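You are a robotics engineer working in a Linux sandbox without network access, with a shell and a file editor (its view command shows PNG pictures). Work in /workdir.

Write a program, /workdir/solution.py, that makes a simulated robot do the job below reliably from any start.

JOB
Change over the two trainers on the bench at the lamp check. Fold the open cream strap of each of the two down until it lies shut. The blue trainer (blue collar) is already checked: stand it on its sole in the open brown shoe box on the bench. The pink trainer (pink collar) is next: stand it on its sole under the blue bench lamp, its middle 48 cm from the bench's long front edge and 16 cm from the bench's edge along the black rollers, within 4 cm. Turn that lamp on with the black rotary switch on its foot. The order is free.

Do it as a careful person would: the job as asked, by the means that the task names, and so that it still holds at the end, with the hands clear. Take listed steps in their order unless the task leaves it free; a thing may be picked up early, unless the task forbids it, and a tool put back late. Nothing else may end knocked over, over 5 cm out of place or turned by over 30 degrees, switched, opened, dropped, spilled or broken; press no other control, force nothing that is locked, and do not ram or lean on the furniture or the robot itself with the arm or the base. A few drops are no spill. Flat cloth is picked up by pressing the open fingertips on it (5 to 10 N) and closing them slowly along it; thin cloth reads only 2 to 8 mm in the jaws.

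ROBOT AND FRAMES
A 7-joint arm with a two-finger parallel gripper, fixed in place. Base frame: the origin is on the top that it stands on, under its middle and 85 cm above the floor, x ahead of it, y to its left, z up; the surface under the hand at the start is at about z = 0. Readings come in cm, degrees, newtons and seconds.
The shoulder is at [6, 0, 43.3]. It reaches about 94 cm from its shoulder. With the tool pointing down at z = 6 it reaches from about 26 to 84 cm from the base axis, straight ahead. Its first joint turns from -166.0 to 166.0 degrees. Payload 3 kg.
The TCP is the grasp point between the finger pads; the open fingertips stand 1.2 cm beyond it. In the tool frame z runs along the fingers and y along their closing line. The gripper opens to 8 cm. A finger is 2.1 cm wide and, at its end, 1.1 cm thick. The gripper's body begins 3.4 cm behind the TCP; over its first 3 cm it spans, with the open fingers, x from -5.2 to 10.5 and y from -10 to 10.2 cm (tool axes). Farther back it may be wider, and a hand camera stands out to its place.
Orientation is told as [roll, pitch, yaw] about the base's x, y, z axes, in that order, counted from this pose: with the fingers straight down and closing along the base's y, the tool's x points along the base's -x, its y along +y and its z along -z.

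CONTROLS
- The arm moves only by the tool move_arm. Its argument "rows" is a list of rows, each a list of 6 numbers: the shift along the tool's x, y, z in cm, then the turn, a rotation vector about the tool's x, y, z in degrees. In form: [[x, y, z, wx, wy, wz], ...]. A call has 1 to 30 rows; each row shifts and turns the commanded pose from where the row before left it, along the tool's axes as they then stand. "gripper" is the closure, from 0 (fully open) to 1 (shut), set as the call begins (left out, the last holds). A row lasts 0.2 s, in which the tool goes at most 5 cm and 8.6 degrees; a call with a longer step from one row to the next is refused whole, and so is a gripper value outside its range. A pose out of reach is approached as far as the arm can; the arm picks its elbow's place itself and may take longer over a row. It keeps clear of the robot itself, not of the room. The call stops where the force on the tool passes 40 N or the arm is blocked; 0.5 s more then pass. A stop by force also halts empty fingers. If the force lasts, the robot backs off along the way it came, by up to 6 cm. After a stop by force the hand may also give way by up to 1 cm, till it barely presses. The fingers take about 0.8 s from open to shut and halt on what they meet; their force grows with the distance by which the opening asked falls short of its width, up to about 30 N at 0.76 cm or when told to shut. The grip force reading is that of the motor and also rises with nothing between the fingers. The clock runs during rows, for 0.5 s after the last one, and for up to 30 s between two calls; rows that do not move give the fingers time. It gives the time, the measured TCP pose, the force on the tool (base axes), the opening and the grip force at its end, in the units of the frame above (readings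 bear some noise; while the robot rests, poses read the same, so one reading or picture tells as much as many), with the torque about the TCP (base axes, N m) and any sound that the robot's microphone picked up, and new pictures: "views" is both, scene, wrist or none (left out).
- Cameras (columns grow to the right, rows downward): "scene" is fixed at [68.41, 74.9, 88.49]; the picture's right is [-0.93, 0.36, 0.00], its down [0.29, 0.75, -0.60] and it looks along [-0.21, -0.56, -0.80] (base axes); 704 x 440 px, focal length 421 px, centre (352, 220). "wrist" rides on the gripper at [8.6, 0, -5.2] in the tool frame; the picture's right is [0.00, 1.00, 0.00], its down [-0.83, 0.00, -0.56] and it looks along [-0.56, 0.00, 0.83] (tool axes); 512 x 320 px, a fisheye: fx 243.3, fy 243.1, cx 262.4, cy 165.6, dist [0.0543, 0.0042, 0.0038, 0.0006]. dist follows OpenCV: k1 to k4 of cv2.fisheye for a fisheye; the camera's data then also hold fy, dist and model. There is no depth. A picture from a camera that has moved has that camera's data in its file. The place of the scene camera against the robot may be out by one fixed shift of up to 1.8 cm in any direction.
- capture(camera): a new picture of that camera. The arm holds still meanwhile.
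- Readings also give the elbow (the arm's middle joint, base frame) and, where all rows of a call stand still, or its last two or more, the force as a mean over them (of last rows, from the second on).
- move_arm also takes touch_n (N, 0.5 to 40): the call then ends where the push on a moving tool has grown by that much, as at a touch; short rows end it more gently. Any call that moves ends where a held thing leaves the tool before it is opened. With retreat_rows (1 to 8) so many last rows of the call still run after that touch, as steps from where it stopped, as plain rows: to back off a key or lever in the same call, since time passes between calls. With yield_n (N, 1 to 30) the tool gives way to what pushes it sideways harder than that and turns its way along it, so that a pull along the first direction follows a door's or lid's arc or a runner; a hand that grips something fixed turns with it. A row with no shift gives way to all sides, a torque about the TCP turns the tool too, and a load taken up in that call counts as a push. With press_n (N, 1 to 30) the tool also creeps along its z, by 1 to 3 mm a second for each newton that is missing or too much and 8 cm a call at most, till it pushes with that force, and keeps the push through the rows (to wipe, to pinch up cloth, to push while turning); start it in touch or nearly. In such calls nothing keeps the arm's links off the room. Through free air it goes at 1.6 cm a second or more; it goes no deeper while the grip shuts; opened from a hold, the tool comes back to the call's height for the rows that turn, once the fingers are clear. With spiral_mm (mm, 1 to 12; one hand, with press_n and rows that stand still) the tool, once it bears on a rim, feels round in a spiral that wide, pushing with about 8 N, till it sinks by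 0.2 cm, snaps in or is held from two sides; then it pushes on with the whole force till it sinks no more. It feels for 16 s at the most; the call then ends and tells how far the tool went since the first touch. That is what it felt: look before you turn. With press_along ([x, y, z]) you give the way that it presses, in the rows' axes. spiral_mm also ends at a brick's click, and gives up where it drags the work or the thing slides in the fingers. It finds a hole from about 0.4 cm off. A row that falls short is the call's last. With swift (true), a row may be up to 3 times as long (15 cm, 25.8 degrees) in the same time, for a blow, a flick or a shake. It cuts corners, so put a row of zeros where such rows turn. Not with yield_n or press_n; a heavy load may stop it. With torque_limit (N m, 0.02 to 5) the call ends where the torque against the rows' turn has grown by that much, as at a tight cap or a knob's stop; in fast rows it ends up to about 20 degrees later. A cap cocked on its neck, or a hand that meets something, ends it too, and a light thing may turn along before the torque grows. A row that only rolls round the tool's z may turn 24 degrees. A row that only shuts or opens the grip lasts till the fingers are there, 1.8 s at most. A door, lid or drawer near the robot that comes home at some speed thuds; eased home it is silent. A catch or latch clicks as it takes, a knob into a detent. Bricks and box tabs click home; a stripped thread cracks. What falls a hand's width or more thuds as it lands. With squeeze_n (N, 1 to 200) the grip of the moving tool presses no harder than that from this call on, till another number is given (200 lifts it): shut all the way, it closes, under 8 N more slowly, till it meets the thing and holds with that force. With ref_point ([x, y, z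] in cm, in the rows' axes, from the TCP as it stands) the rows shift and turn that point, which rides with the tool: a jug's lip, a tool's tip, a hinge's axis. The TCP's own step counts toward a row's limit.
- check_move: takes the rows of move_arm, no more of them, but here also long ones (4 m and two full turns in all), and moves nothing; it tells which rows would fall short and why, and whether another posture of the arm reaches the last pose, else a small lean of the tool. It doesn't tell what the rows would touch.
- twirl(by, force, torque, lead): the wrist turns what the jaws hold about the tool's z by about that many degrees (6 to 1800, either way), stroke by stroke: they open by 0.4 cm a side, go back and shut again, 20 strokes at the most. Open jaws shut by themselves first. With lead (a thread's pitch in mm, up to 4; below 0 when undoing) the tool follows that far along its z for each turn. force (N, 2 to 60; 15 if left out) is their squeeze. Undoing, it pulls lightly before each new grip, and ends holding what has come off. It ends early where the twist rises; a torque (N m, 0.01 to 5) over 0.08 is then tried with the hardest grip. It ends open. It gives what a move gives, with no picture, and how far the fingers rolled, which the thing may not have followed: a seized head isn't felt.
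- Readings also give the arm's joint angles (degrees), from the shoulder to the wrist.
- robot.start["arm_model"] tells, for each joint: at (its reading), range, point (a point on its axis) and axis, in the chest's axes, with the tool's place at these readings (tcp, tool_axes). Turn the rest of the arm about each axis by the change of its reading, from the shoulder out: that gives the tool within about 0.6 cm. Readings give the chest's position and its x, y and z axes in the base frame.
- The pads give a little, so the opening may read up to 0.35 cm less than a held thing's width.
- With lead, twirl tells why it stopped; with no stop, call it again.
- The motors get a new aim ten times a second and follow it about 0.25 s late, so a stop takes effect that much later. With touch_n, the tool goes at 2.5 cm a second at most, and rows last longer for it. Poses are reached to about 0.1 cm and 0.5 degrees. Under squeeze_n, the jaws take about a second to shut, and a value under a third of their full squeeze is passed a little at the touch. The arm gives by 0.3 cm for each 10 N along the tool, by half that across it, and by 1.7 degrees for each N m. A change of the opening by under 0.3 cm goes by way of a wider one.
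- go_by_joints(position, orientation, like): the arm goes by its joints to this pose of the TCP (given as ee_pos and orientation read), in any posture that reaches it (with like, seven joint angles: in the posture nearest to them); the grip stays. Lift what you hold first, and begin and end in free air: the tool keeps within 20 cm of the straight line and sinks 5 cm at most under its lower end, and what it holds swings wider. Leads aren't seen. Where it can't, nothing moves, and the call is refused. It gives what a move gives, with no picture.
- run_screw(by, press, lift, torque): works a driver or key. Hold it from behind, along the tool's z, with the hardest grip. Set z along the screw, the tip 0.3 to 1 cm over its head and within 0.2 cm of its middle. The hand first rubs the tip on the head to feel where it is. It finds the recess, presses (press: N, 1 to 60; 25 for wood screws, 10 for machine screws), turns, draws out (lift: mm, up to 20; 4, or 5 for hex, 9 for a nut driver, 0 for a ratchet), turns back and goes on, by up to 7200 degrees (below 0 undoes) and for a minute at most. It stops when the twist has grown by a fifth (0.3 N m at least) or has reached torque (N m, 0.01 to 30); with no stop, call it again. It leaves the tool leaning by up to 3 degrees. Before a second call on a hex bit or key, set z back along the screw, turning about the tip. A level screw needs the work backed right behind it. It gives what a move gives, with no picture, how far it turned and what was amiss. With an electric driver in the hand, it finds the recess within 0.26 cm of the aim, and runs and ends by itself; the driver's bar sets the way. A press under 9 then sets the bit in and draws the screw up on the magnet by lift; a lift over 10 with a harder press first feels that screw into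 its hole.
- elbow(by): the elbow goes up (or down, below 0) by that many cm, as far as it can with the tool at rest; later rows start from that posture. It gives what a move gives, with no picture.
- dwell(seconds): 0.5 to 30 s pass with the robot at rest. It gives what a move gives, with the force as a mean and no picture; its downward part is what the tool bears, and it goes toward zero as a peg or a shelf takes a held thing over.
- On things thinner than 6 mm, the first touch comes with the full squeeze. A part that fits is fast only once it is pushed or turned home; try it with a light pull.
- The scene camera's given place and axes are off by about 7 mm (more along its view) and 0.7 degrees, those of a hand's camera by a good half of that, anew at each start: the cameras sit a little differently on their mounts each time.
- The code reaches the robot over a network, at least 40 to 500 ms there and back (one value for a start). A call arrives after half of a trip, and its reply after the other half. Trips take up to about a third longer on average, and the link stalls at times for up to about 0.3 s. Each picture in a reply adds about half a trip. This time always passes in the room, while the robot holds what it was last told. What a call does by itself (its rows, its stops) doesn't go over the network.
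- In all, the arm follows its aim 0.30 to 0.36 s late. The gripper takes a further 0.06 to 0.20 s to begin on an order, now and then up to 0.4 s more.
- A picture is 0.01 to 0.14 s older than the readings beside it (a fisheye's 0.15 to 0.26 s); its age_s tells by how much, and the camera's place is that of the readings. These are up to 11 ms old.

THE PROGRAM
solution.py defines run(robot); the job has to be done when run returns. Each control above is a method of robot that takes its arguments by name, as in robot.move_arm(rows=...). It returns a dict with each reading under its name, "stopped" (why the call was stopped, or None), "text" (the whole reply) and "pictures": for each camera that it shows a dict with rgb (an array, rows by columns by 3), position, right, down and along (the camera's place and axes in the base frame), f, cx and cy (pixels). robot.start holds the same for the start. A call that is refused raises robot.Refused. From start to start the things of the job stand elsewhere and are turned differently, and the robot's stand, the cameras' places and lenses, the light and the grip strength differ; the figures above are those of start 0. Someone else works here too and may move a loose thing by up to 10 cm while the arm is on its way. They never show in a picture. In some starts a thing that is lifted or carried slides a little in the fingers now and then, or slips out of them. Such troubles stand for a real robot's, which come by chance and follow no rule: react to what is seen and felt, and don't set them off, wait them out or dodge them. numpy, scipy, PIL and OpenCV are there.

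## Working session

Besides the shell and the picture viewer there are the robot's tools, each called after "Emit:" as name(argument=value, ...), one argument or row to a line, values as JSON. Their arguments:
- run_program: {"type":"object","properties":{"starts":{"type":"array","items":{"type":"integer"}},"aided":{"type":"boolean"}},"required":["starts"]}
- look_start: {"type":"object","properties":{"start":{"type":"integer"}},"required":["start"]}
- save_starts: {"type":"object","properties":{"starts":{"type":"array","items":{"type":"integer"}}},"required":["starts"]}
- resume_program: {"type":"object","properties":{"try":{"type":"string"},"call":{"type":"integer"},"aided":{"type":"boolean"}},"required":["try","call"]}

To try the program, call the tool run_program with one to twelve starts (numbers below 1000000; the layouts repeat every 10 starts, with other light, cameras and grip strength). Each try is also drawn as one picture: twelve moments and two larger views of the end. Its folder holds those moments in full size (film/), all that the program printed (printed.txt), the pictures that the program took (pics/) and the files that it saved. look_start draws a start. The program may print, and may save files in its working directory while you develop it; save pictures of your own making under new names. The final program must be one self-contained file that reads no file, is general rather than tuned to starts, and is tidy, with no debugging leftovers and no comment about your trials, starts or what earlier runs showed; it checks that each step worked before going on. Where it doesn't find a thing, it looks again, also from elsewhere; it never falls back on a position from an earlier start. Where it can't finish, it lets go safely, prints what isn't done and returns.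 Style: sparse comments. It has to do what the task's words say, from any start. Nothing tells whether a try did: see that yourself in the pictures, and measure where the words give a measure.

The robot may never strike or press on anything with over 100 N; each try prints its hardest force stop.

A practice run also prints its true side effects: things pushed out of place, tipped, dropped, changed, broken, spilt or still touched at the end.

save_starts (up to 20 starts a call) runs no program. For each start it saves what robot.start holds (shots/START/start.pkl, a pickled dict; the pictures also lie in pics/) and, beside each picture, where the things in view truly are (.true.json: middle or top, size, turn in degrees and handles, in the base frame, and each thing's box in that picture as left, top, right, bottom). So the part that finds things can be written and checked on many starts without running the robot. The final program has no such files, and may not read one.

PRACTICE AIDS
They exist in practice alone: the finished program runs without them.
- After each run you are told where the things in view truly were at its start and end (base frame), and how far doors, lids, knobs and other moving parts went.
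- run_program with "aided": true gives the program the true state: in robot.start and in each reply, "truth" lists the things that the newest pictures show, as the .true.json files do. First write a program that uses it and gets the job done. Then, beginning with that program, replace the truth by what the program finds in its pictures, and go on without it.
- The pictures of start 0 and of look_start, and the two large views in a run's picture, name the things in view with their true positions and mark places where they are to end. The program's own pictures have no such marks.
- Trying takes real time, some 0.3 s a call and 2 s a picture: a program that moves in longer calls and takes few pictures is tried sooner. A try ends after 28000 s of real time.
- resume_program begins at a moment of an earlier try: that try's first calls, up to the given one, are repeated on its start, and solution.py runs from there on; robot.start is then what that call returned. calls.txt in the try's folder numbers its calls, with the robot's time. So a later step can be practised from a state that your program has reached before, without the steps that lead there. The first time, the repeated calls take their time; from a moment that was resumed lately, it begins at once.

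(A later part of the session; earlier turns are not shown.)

View /workdir/viz/a.png

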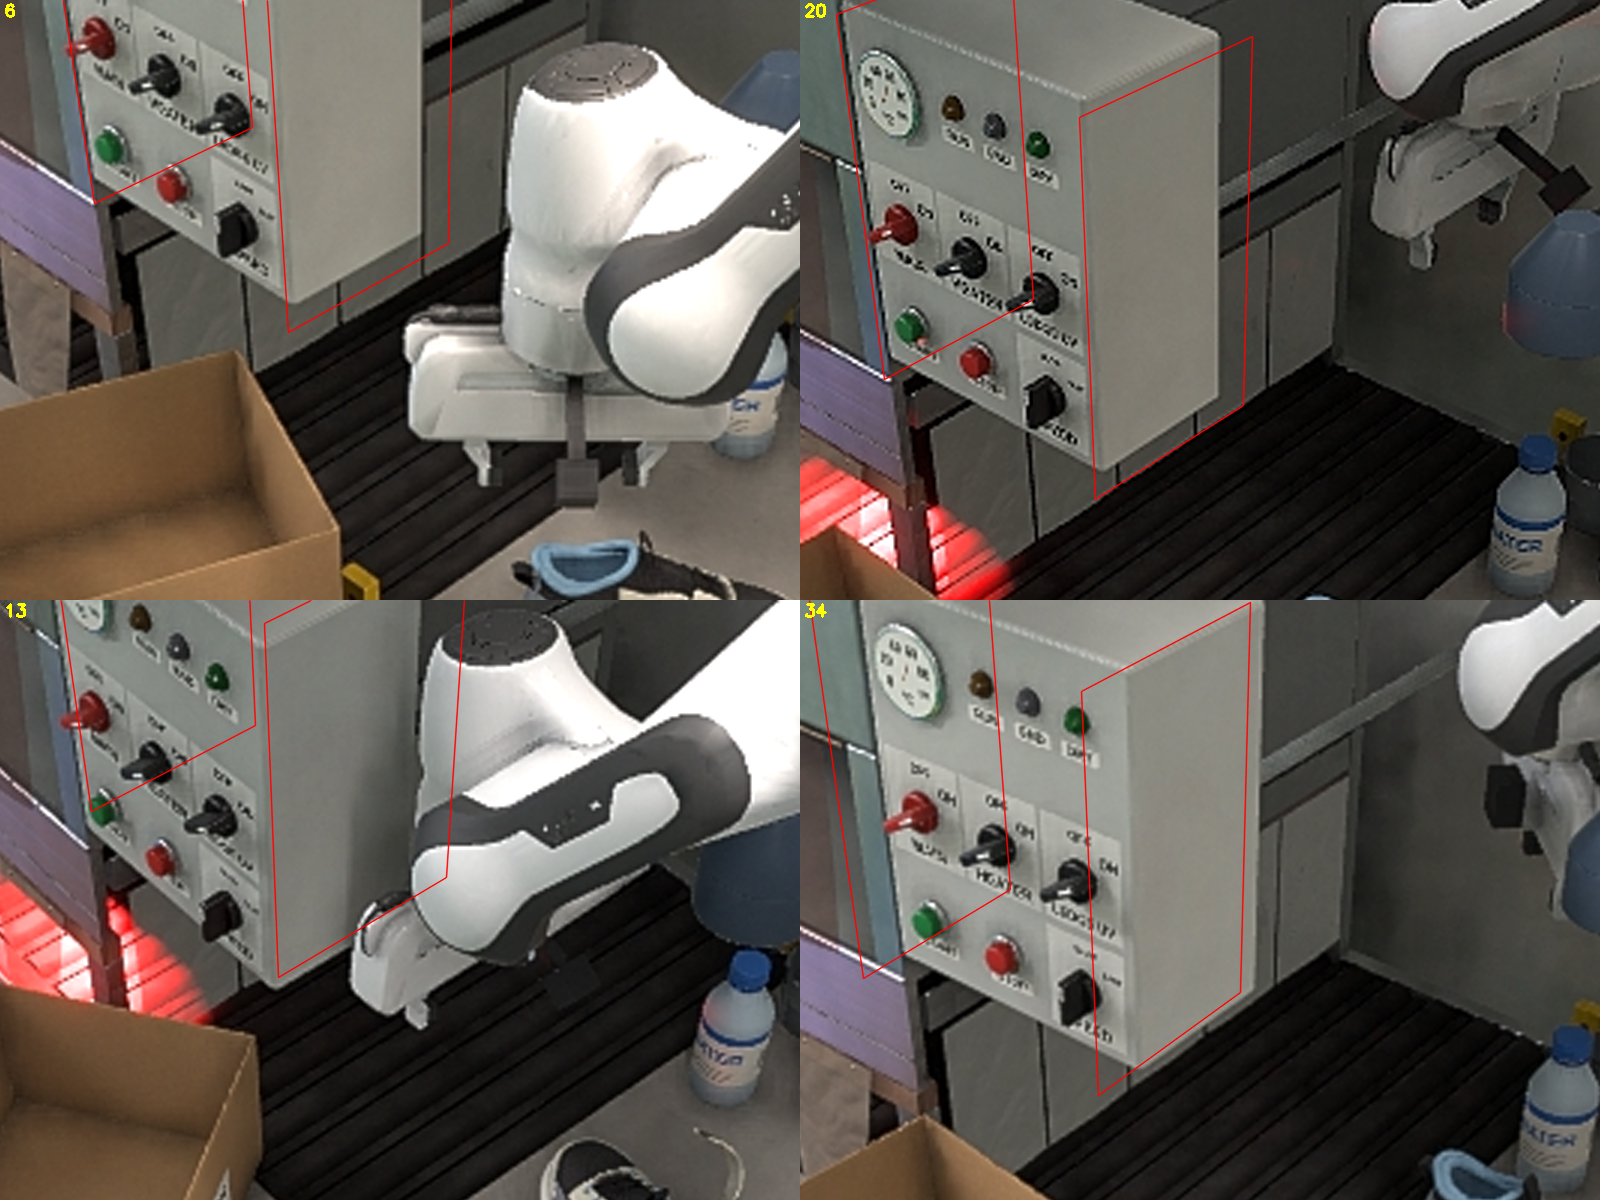

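```bash
cd /workdir && wc -l src/*.py && cat src/e_job.py
```

```text
  133 src/a_geometry.py
   82 src/b_shapes.py
  270 src/c_arm.py
  123 src/d_look.py
  160 src/d_see.py
  214 src/d_world.py
  483 src/e_job.py
 1465 total
# ---------------------------------------------------------------- strokes

CAMERA = np.array([8.6, 0.0, -5.2])
SIGHT = np.array([-0.375, 0.0, 0.927])


def viewpoint(target, axes, distance):
    """The tool pose from which the hand camera sees the target clear of the fingers."""
    return pose(target - axes @ (distance * SIGHT + CAMERA), axes)


def fold_stroke(axes):
    """Tool poses in the trainer's frame: a view, then the shut fingertips carry one point of the strap round its hinge."""
    poses = []
    for a in np.linspace(STRAP_OPEN, 0, 8):
        middle, normal = turn(HINGE_AXIS, [a, a + 70]) @ Y
        across = unit(normal - axes[:, 2] * (normal @ axes[:, 2]))
        overlap = 0.6 * np.clip((a - 50) / 60, 0, 1)
        poses.append(pose(HINGE + STRAP_RADIUS * (middle + normal) + 1.25 * across + (overlap - 1.2) * axes[:, 2], axes))
    shanks = np.vstack([HAND_BALLS, finger_balls(0)[[1, 2, 4, 5]]])
    for gap in (1.6, 2.3, 3.0):
        behind = shifted(poses[0], -gap * Y)
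        if room_for(shanks, behind, OPEN_STRAP) > 0.7:
            return [viewpoint([0, -2, 7], axes, 22), shifted(behind, 6 * Z), behind, *poses, shifted(poses[-1], 5 * Z)]
    return None


def fold_task(world, name):
    strokes, costs = [], []
    for yaw, lean, roll in grid(range(0, 360, 30), (10, -5, 25), (0, -15, 15)):
        stroke = fold_stroke(hand(yaw, lean, roll))
        if stroke:
            strokes.append(world.poses[name] @ stroke)
            costs.append(abs(lean - 8) / 15 + abs(roll) / 10 + apart(stroke[2], stroke[3]) - 1.6)
    prisms = np.vstack([world.obstacles(name), placed(world.poses[name], TRAINER_CORE)])
    return Task(strokes, np.array(costs), prisms, finger_balls(0), 0.7)


def switch_stroke(axes, side):
    """Tool poses in the lamp's frame: one open finger sweeps the top of the switch's blade toward ON."""
    x, y, z = (grid(np.linspace(-1.05, 1.05, 8), side * np.linspace(4, 5.1, 5), np.linspace(-1.2, 1.2, 9)) @ axes.T).T
    for gap in np.arange(0.6, 1.25, 0.1):
        out = gap - y.min()
        up = 0.8 - z[y + out < 2.0].min()
        if z[y + out < 1.2].min(initial=np.inf) + up > 1.6:
            break
    first, last = 1.2 - x[z + up < 2.2].min(), -1.3 - x[z + up < 1.2].min()
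    places = [[first, out + 4, up + 5], [first, out, up + 2.5], [first, out, up], [last, out, up]]
    return [pose(KNOB + place, axes) for place in places]


def switch_task(world):
    options = grid((0, 15, 30, 45), (10, 20, 30, 40), range(60, 150, 20), (-1, 1))
    strokes = [switch_stroke(hand(yaw - 90, lean) @ turn(Z, spin + 90 * (side + 1)), side) for yaw, lean, spin, side in options]
    lamp = placed(world.poses["lamp"], LAMP[1:] + [block((-4.7, 4.7), (-10, -1.5), (0, 8.7))])
    return Task(world.poses["lamp"] @ strokes, np.abs(options[:, 1] - 30) / 20,
                np.vstack([world.obstacles("lamp"), lamp]), finger_balls(8), 1.0)


Grasp = namedtuple("Grasp", "cost pose opening widths ways")


def collar_grasps():
    """Ways to hold a trainer across its collar, in the trainer's frame."""
    ways = [[way, [0, 0, 3.3]] for way in ([0, 0, 7], [-4, 0, 6.5], [3.5, 0, 6.5], [0, 6, 4.5], [0, -6, 4.5], [-7, 0, 5], [0, 0, 13])]
    return [Grasp(cost, pose([x, 0, z], hand(0, lean)), 8.0, (4.8, 6.6), ways)
            for cost, x, z, lean in ((0, -6.8, 8.7, 0), (0, -6, 9.1, 9), (0.6, -5.2, 9.6, 18), (0.8, -7.3, 9.2, -10))]


def loop_grasps():
    """Ways to hold a trainer by the loop on its tongue, which need less room but hold less well."""
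    grasps = []
    for yaw, lean in grid((0, 180, 90, -90), (0, 15, -15, 30, -30, 45)):
        axes = (LOOP[:3, :3] if yaw % 180 else np.eye(3)) @ hand(yaw, lean)
        ways = [[way, 1.5 * Z] for way in (5 * Z, 3 * Z, Z - 5 * axes[:, 2], 2 * Z + 4 * axes[:, 0], 2 * Z - 4 * axes[:, 0])]
        if yaw != 180 or lean > -20:
            cost = 2 + abs(lean) / 30 + 0.3 * bool(yaw) + 0.7 * bool(yaw % 180)
            grasps.append(Grasp(cost, pose(LOOP[:3, 3] + (0.1 + abs(lean) / 200) * Z, axes), 5.5, LOOP_WIDTHS, ways))
    return grasps


def righting_task(world, name):
    """The shut fingertips come down on the upper edge of the sole and draw it over until the trainer stands."""
    side, prisms, strokes, costs = world.sides[name], world.obstacles(name), [], []
    rolling = np.array([resting(side, share) for share in np.linspace(1, 0.35, 6)])
    shape = TRAINER + OPEN_STRAP * (name not in world.shut)
    for x, yaw, lean in grid((1, -2, 3.5), range(0, 360, 30), (0, 18, -15, 32)):
        axes = hand(yaw, lean)
        arc = pose(rolling[:, :3] @ [x, 4.4 * side, 1.5, 1] - 0.7 * side * Y - 1.2 * axes[:, 2], axes)
        if room_for(HAND_BALLS, inverse(rolling) @ arc, shape).min() > -0.8:
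            strokes.append(world.poses[name] @ [shifted(arc[0], 4.5 * Z), *arc, shifted(arc[-1], 5 * Z + 0.5 * side * Y)])
            costs.append(abs(x - 1) / 2 + abs(lean) / 20)
    return Task(strokes, np.array(costs), prisms, finger_balls(0), 0.6)


def pick_task(world, name, grasp):
    """Each stroke comes in, grips at its third pose and lifts."""
    strokes = np.array([[world.poses[name] @ shifted(grasp.pose, by) for by in (*way, 0, 0)] for way in grasp.ways])
    strokes[:, 3, 2, 3] += 1.5
    fingers = finger_balls(grasp.opening)
    room = room_for(np.vstack([HAND_BALLS, fingers, finger_balls(0)]), strokes[:, 0], placed(world.poses[name], TRAINER))
    return Task(strokes[room > 0.8], grasp.cost + 0.15 * np.flatnonzero(room > 0.8), world.around(name), fingers, 0.6)


def free_places(world):
    """Poses on the open bench with room to work on the held trainer, and their costs."""
    places = world.bench @ level(*grid(range(-30, -4, 4), range(-38, -12, 4), range(0, 360, 30)).T)
    room = room_for(np.vstack([world.balls(world.held), WORKING_ROOM]), places, np.vstack([world.obstacles(), STAND, TOO_NEAR]))
    costs = np.maximum(0, 4 - room) + 0.03 * apart(places, world.poses[world.held])
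    best = np.argsort(costs)[:40]
    return places[best], costs[best]


def set_down_task(world, where):
    height, prisms = 4.0, world.obstacles()
    if where == "box":
        yaws, askew, aside, ahead = grid((0, 180), (0, -12, 12, -24, 24), (0, 0.08), (0, 0.8)).T
        goals = world.poses["box"] @ level(0, 0, yaws, BOX_FLOOR) @ level(ahead, aside * askew, askew)
        costs, height = np.abs(askew) / 24, BOX_HEIGHT + 2
    elif where == "lamp":
        yaws, forward = grid(range(0, 360, 15), (0, 1.5)).T
        goals, costs = world.bench @ level(PINK_GOAL[0], PINK_GOAL[1] + forward, yaws), np.abs(np.sin(np.radians(yaws))) + forward
    elif where == "here":
        goals, costs, height = [world.poses[world.held]], np.zeros(1), 1.5
        prisms = np.vstack([prisms, placed(world.bench, [block((-200, 200), (4, 100), (0, 4))])])
    else:
        goals, costs = free_places(world)
    strokes = [[shifted(goal @ inverse(world.in_hand), z * Z) for z in np.linspace(height, 0, 5)] for goal in goals]
    return Task(np.array(strokes), costs, prisms, world.riders(), 0.7)


# ---------------------------------------------------------------- the job

Step = namedtuple("Step", "done ready action")


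class Job:
    def __init__(self, robot):
        self.robot = robot
        self.arm = Arm(robot)
        self.planner = Planner(self.arm.chain)
        self.world = World(self.arm)
        self.pictures = {}
        self.surveyed = False
        self.destination = None
        self.held_width = 0.0
        self.regrips = 0
        self.set_aside = Counter()

    def capture(self):
        self.pictures = {camera: self.world.picture(camera, self.robot.capture(camera=camera)["pictures"][camera])
                         for camera in ("scene", "wrist")}
        return self.pictures

    def look(self):
        self.capture()
        if self.world.held:
            self.world.fit_hold(self.pictures["wrist"])
        return self.world.update(self.pictures)

    def check_hold(self, play=0.2):
        name = self.world.held
        if name and (self.arm.opening < self.held_width / 2 or "left the tool" in str(self.arm.reply["stopped"])):
            self.world.let_go()
            self.world.lose(name)
            self.world.dropped.add(name)
            self.arm.grip(8.0)
            raise Trouble(f"the {NAMES[name]} slipped out of the fingers")
        if name and abs(self.arm.opening - self.held_width) > play:
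            self.held_width = self.arm.opening
            raise Trouble(f"the {NAMES[name]} slid in the fingers")

    def travel(self, corners):
        """Follows a route; tells whether the arm took all of it."""
        for corner in corners:
            for q in np.linspace(self.arm.q, corner, int(np.abs(corner - self.arm.q).max() / 45) + 2)[1:]:
                try:
                    stopped = self.arm.swing(q)
                except self.robot.Refused:
                    return False
                self.check_hold()
                if stopped:
                    self.planner.widen()
                    raise Trouble("the arm was stopped on its way")
        return True

    def approach(self, task):
        """Goes to the start of the best stroke that runs clear and tells which one it is."""
        for _ in range(3):
            found = self.planner.way(self.world, self.arm.q, task)
            if not found:
                break
            if self.travel(found[1]):
                return found[0]
        raise NoWay("the arm found no clear way")

    def go_to_view(self, target, distance, lean=20):
        options = grid(range(0, 360, 30), (-15, 0, 15))
        strokes = [[viewpoint(target, hand(yaw, lean + more), distance)] for yaw, more in options]
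        self.approach(Task(strokes, np.abs(options[:, 1]) / 15, self.world.obstacles(), self.world.riders(), 2.0))

    def find_bench(self):
        for _ in range(4):
            if self.world.find_bench(self.capture()):
                return self.world.update(self.pictures)
            self.arm.shift(-6 * unit(self.arm.pose[:3, 3] * [1, 1, 0]), step=0.5, touch_n=3)
        raise Trouble("the bench was not found")

    def survey(self):
        self.go_to_view(moved(self.world.bench, [-2, -24, 0]), 42, 15)
        self.world.find_bench(self.capture())
        self.world.update(self.pictures)
        self.surveyed = True

    def views(self, name):
        """Where to look for a thing, and from how far: where it was last, then all over the bench."""
        for distance in (28, 36):
            if name in self.world.poses:
                yield moved(self.world.poses[name], 7 * Z), distance
        for x, y in ((-12, -18), (-14, -46), (14, -14), (-30, -30)):
            yield moved(self.world.bench, [x, y, 5]), 36

    def find(self, name):
        for target, distance in self.views(name):
            try:
                self.go_to_view(target, distance)
            except NoWay:
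                continue
            if self.look().get(name) == "wrist":
                return
            self.world.lose(name)
        raise NoWay(f"the {NAMES[name]} was not found")

    def confirm(self, name):
        """Looks once more before a stroke; gives the small move that corrects the stroke."""
        expected, side = self.world.poses[name], self.world.sides[name]
        if self.look().get(name) != "wrist":
            self.find(name)
        elif apart(expected, self.world.poses[name]) < 1.5 and side == self.world.sides[name]:
            return self.world.poses[name] @ inverse(expected)
        raise Trouble(f"the {NAMES[name]} was not where it had been")

    def fold(self, name):
        arm, world = self.arm, self.world
        task = fold_task(world, name)
        try:
            k = self.approach(task)
        except NoWay:
            return self.carry(name, "aside")
        stroke = self.confirm(name) @ task.strokes[k]
        arm.sounds = ""
        if arm.follow(stroke[1:2], 3.0, gripper=1.0) or arm.follow(stroke[2:3], 0.5, touch_n=4):
            arm.follow(stroke[1::-1])
            raise Trouble("the fingers met something beside the strap")
        if not arm.follow(stroke[3:-1], 0.5, touch_n=12) and "click" not in arm.sounds:
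            arm.shift(-1.2 * unit(Z + world.poses[name][:3, :3] @ STRAP_UP), step=0.25, touch_n=5)
        arm.follow([shifted(arm.pose, 5 * Z), stroke[0]], 3.0)
        if self.look().get(name) != "wrist":
            self.find(name)
        pressed_before = name in world.pressed
        world.pressed.add(name)
        if world.strap_likeness(name, self.pictures["wrist"]) < 0.5 or not ("click" in arm.sounds or pressed_before):
            raise Trouble(f"the strap of the {NAMES[name]} did not shut")
        world.shut.add(name)

    def switch_on(self):
        arm, world = self.arm, self.world
        task, expected = switch_task(world), world.poses["lamp"]
        arm.grip(8.0)
        k = self.approach(task)
        self.look()
        world.fit_lamp(self.pictures["wrist"])
        stroke = world.poses["lamp"] @ inverse(expected) @ task.strokes[k]
        arm.sounds = ""
        if arm.follow(stroke[1:3], 0.4, touch_n=3):
            arm.follow(stroke[1::-1])
            raise Trouble("the finger met something beside the switch")
        for place in np.linspace(stroke[2], stroke[3], 8)[1:]:
            if arm.follow([place], 0.12, touch_n=12) or "click" in arm.sounds:
                break
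        arm.shift(world.poses["lamp"][:3, :3] @ [0.3, 0, 2.5], step=0.5)
        arm.follow(stroke[:1])
        self.check_lamp()
        if not world.lit:
            raise Trouble("the lamp did not come on")

    def check_lamp(self):
        self.go_to_view(moved(self.world.bench, PINK_GOAL), 30)
        self.look()
        self.world.lit = self.world.glow(self.pictures) > 0.2

    def holds(self, name, where, grasps):
        """Ways to take a trainer that leave room to stand it there, the best first: grasp, stroke and posture."""
        world, planner, options = self.world, self.planner, []
        for grasp in grasps:
            task = pick_task(world, name, grasp)
            index, q, cost = planner.postures(task, self.arm.q)
            if len(index):
                options.append((cost.min(), grasp, [(cost[k], task.strokes[index[k]], q[k]) for k in planner.varied(q, cost, 2)]))
        holds = []
        for least, grasp, picks in sorted(options, key=lambda option: option[0]):
            if len(holds) < 6 or least < min(hold[0] for hold in holds) - 0.5:
                there = planner.postures(set_down_task(world.holding(name, grasp), where), picks[0][2])[2]
                holds += [(cost + there.min(), grasp, stroke, q) for cost, stroke, q in picks if len(there)]
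        return [hold[1:] for hold in sorted(holds, key=lambda hold: hold[0])]

    def reach_for(self, name, where, grasps):
        """Goes to where the trainer can be taken and carried there; gives the grasp and its stroke, or None."""
        world, planner = self.world, self.planner
        for grasp, stroke, q in self.holds(name, where, grasps)[:6]:
            lifted, future = q[None], world.holding(name, grasp)
            for target in stroke:
                lifted = self.arm.chain.solve(target[None], lifted, 5)[0]
            if planner.way(future, lifted[0], set_down_task(future, where), (1, 2)):
                found = planner.route(world, self.arm.q, q[None], 0, 1) or planner.route(world, self.arm.q, q[None], 0, 3)
                if found and self.travel(found[1]):
                    return grasp, self.confirm(name) @ stroke
        return None

    def close_on(self, name, stroke, opening, widths, squeeze):
        """Comes in along a stroke's first three poses and grips."""
        arm = self.arm
        arm.grip(opening)
        if not arm.follow(stroke[1:3], 0.5, touch_n=4) or apart(arm.pose, stroke[2], 0) < 0.6:
            arm.grip(0, squeeze_n=squeeze)
            if widths[0] < arm.opening < widths[1]:
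                return
            arm.grip(opening, squeeze_n=200)
        arm.follow(stroke[1::-1])
        raise Trouble(f"the fingers got no hold on the {NAMES[name]}")

    def pick(self, name, grasp, stroke):
        arm, world = self.arm, self.world
        self.close_on(name, stroke, grasp.opening, grasp.widths, 200)
        self.held_width = arm.opening
        world.held, world.in_hand = name, inverse(arm.pose) @ world.poses[name]
        world.grasp = grasp._replace(pose=inverse(world.in_hand))
        world.fallen.discard(name)
        arm.follow(stroke[3:], 0.4)
        self.check_hold()
        self.look()

    def set_down(self, where):
        arm, world = self.arm, self.world
        for _ in range(4):
            task = set_down_task(world, where)
            k = self.approach(task)
            goal, box = task.strokes[k] @ world.in_hand, world.poses["box"]
            self.look()
            if where == "box":
                goal = world.poses["box"] @ inverse(box) @ goal
            stroke = goal @ inverse(world.in_hand)
            if apart(stroke[-1], task.strokes[k][-1]) < 1:
                break
        arm.follow(stroke[:1], 1.0)
        arm.follow([shifted(stroke[-1], -1.5 * Z)], max(0.5, apart(stroke[0], stroke[-1]) / 26), touch_n=5)
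        self.check_hold(1.0)
        if arm.pose[2, 3] > stroke[-1][2, 3] + 1.5:
            arm.follow(stroke[:1], 1.0)
            raise Trouble(f"the {NAMES[world.held]} met something on its way down")
        world.dropped.discard(world.held)
        world.let_go()
        arm.grip(world.grasp.opening)
        arm.shift(max(4, stroke[0, 2, 3] - arm.pose[2, 3]) * Z, step=1.5)

    def take(self, name, where):
        """Picks a trainer up; if it is hemmed in, it is to go to a free place on the bench first."""
        world, every = self.world, collar_grasps() + loop_grasps()
        plans = [(where, every), ("aside", every)]
        if where != "aside" and world.in_place(name):
            plans = [("here", every)]
        elif where == "box":
            self.find("box")
            firm = [grasp for grasp in collar_grasps()
                    if len(self.planner.postures(set_down_task(world.holding(name, grasp), where), self.arm.q)[0])]
            plans = [(where, firm)] + (plans[::-1] if firm and self.set_aside[name] < 2 else plans)
        for self.destination, grasps in plans:
            taken = self.reach_for(name, self.destination, grasps)
            if taken:
                return self.pick(name, *taken)
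        raise NoWay(f"no grasp suits the {NAMES[name]}")

    def deliver(self):
        """Stands the held trainer where it is to go; if it has slid far, where it is, for a new grip."""
        name, places = self.world.held, [self.destination, "aside", "here"]
        if self.world.slid() and self.regrips < 4:
            self.regrips += 1
            places.insert(0, "here")
        for place in places:
            try:
                self.set_down(place)
            except NoWay:
                continue
            self.set_aside[name] += place == "aside"
            return self.find(name)
        raise NoWay(f"there is no room for the {NAMES[name]}")

    def carry(self, name, where):
        self.take(name, where)
        self.deliver()

    def stand_up(self, name):
        arm, world = self.arm, self.world
        task = righting_task(world, name)
        stroke = task.strokes[self.approach(task)]
        arm.grip(0)
        if arm.follow([shifted(stroke[1], -1.2 * Z)], 0.3, touch_n=2.5) and apart(arm.pose, stroke[1], 0) < 1.5:
            arc = arm.pose @ inverse(stroke[1]) @ stroke[[1] * 5 + [2, 3, 4, 5, 6]]
            arm.follow(arc, 0.3, press_n=4.5, press_along=(-arm.pose[2, :3]).tolist())
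            arm.follow([arm.pose @ inverse(stroke[-2]) @ stroke[-1]], 1.0)
        else:
            arm.follow(stroke[:1])
        world.lose(name)

    def steps(self):
        """The steps that are not done yet."""
        world = self.world
        stood = {name for name in TRAINERS if world.stands(name) and world.in_place(name)}
        settled, shut = stood - world.dropped, world.shut
        steps = {
            "shut the strap of the blue trainer": Step("blue" in shut, True, partial(self.fold, "blue")),
            "stand the blue trainer in the box": Step("blue" in settled, "blue" in shut, partial(self.carry, "blue", "box")),
            "shut the strap of the pink trainer": Step("pink" in shut, True, partial(self.fold, "pink")),
            "turn the lamp on": Step(world.lit, True, self.switch_on),
            "stand the pink trainer under the lamp": Step("pink" in settled, "blue" in stood and "pink" in shut,
                                                          partial(self.carry, "pink", "lamp"))}
        return {text: step for text, step in steps.items() if not step.done}

    def inspect(self):
        for name in TRAINERS:
            self.find(name)
            if self.world.stands(name) and self.world.strap_likeness(name, self.pictures["wrist"]) < 0.3:
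                self.world.shut.discard(name)
        self.world.lit = self.world.glow(self.pictures) > 0.15

    def next_step(self, tries):
        """What to do next, as a text and an action; no text when all is done."""
        world = self.world
        if not self.surveyed:
            return "look over the bench", self.survey
        if not self.steps():
            self.inspect()
        steps = {f"find the {NAMES[name]}": partial(self.find, name) for name in sorted(world.lost)}
        steps = steps or {f"stand the {NAMES[name]} up": partial(self.stand_up, name) for name in TRAINERS if world.sides[name]}
        steps = steps or {text: step.action for text, step in self.steps().items() if step.ready}
        return min(steps.items(), key=lambda step: tries[step[0]] // 4, default=(None, None))

    def work(self):
        self.find_bench()
        tries, text = Counter(), None
        for _ in range(45):
            try:
                text, action = (text, self.deliver) if self.world.held else self.next_step(tries)
                if not text or tries[text] >= 12:
                    return
                self.planner.variety = min(tries[text], 3) / 2
                tries[text] += 1
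                action()
            except (Trouble, self.robot.Refused) as trouble:
                print(trouble)
                tries[text] += 3 * isinstance(trouble, NoWay)
                self.look()

    def leave(self):
        """Lets go of what is still held."""
        if self.world.held:
            try:
                self.set_down("aside")
            except Trouble:
                self.arm.shift(-25 * Z, step=0.5, touch_n=5)
                self.arm.grip(8.0)
                self.arm.shift(8 * Z)


def run(robot):
    job = Job(robot)
    try:
        job.work()
    except Trouble as trouble:
        print(trouble)
    job.leave()
    for text in job.steps():
        print("Not done:", text)
```

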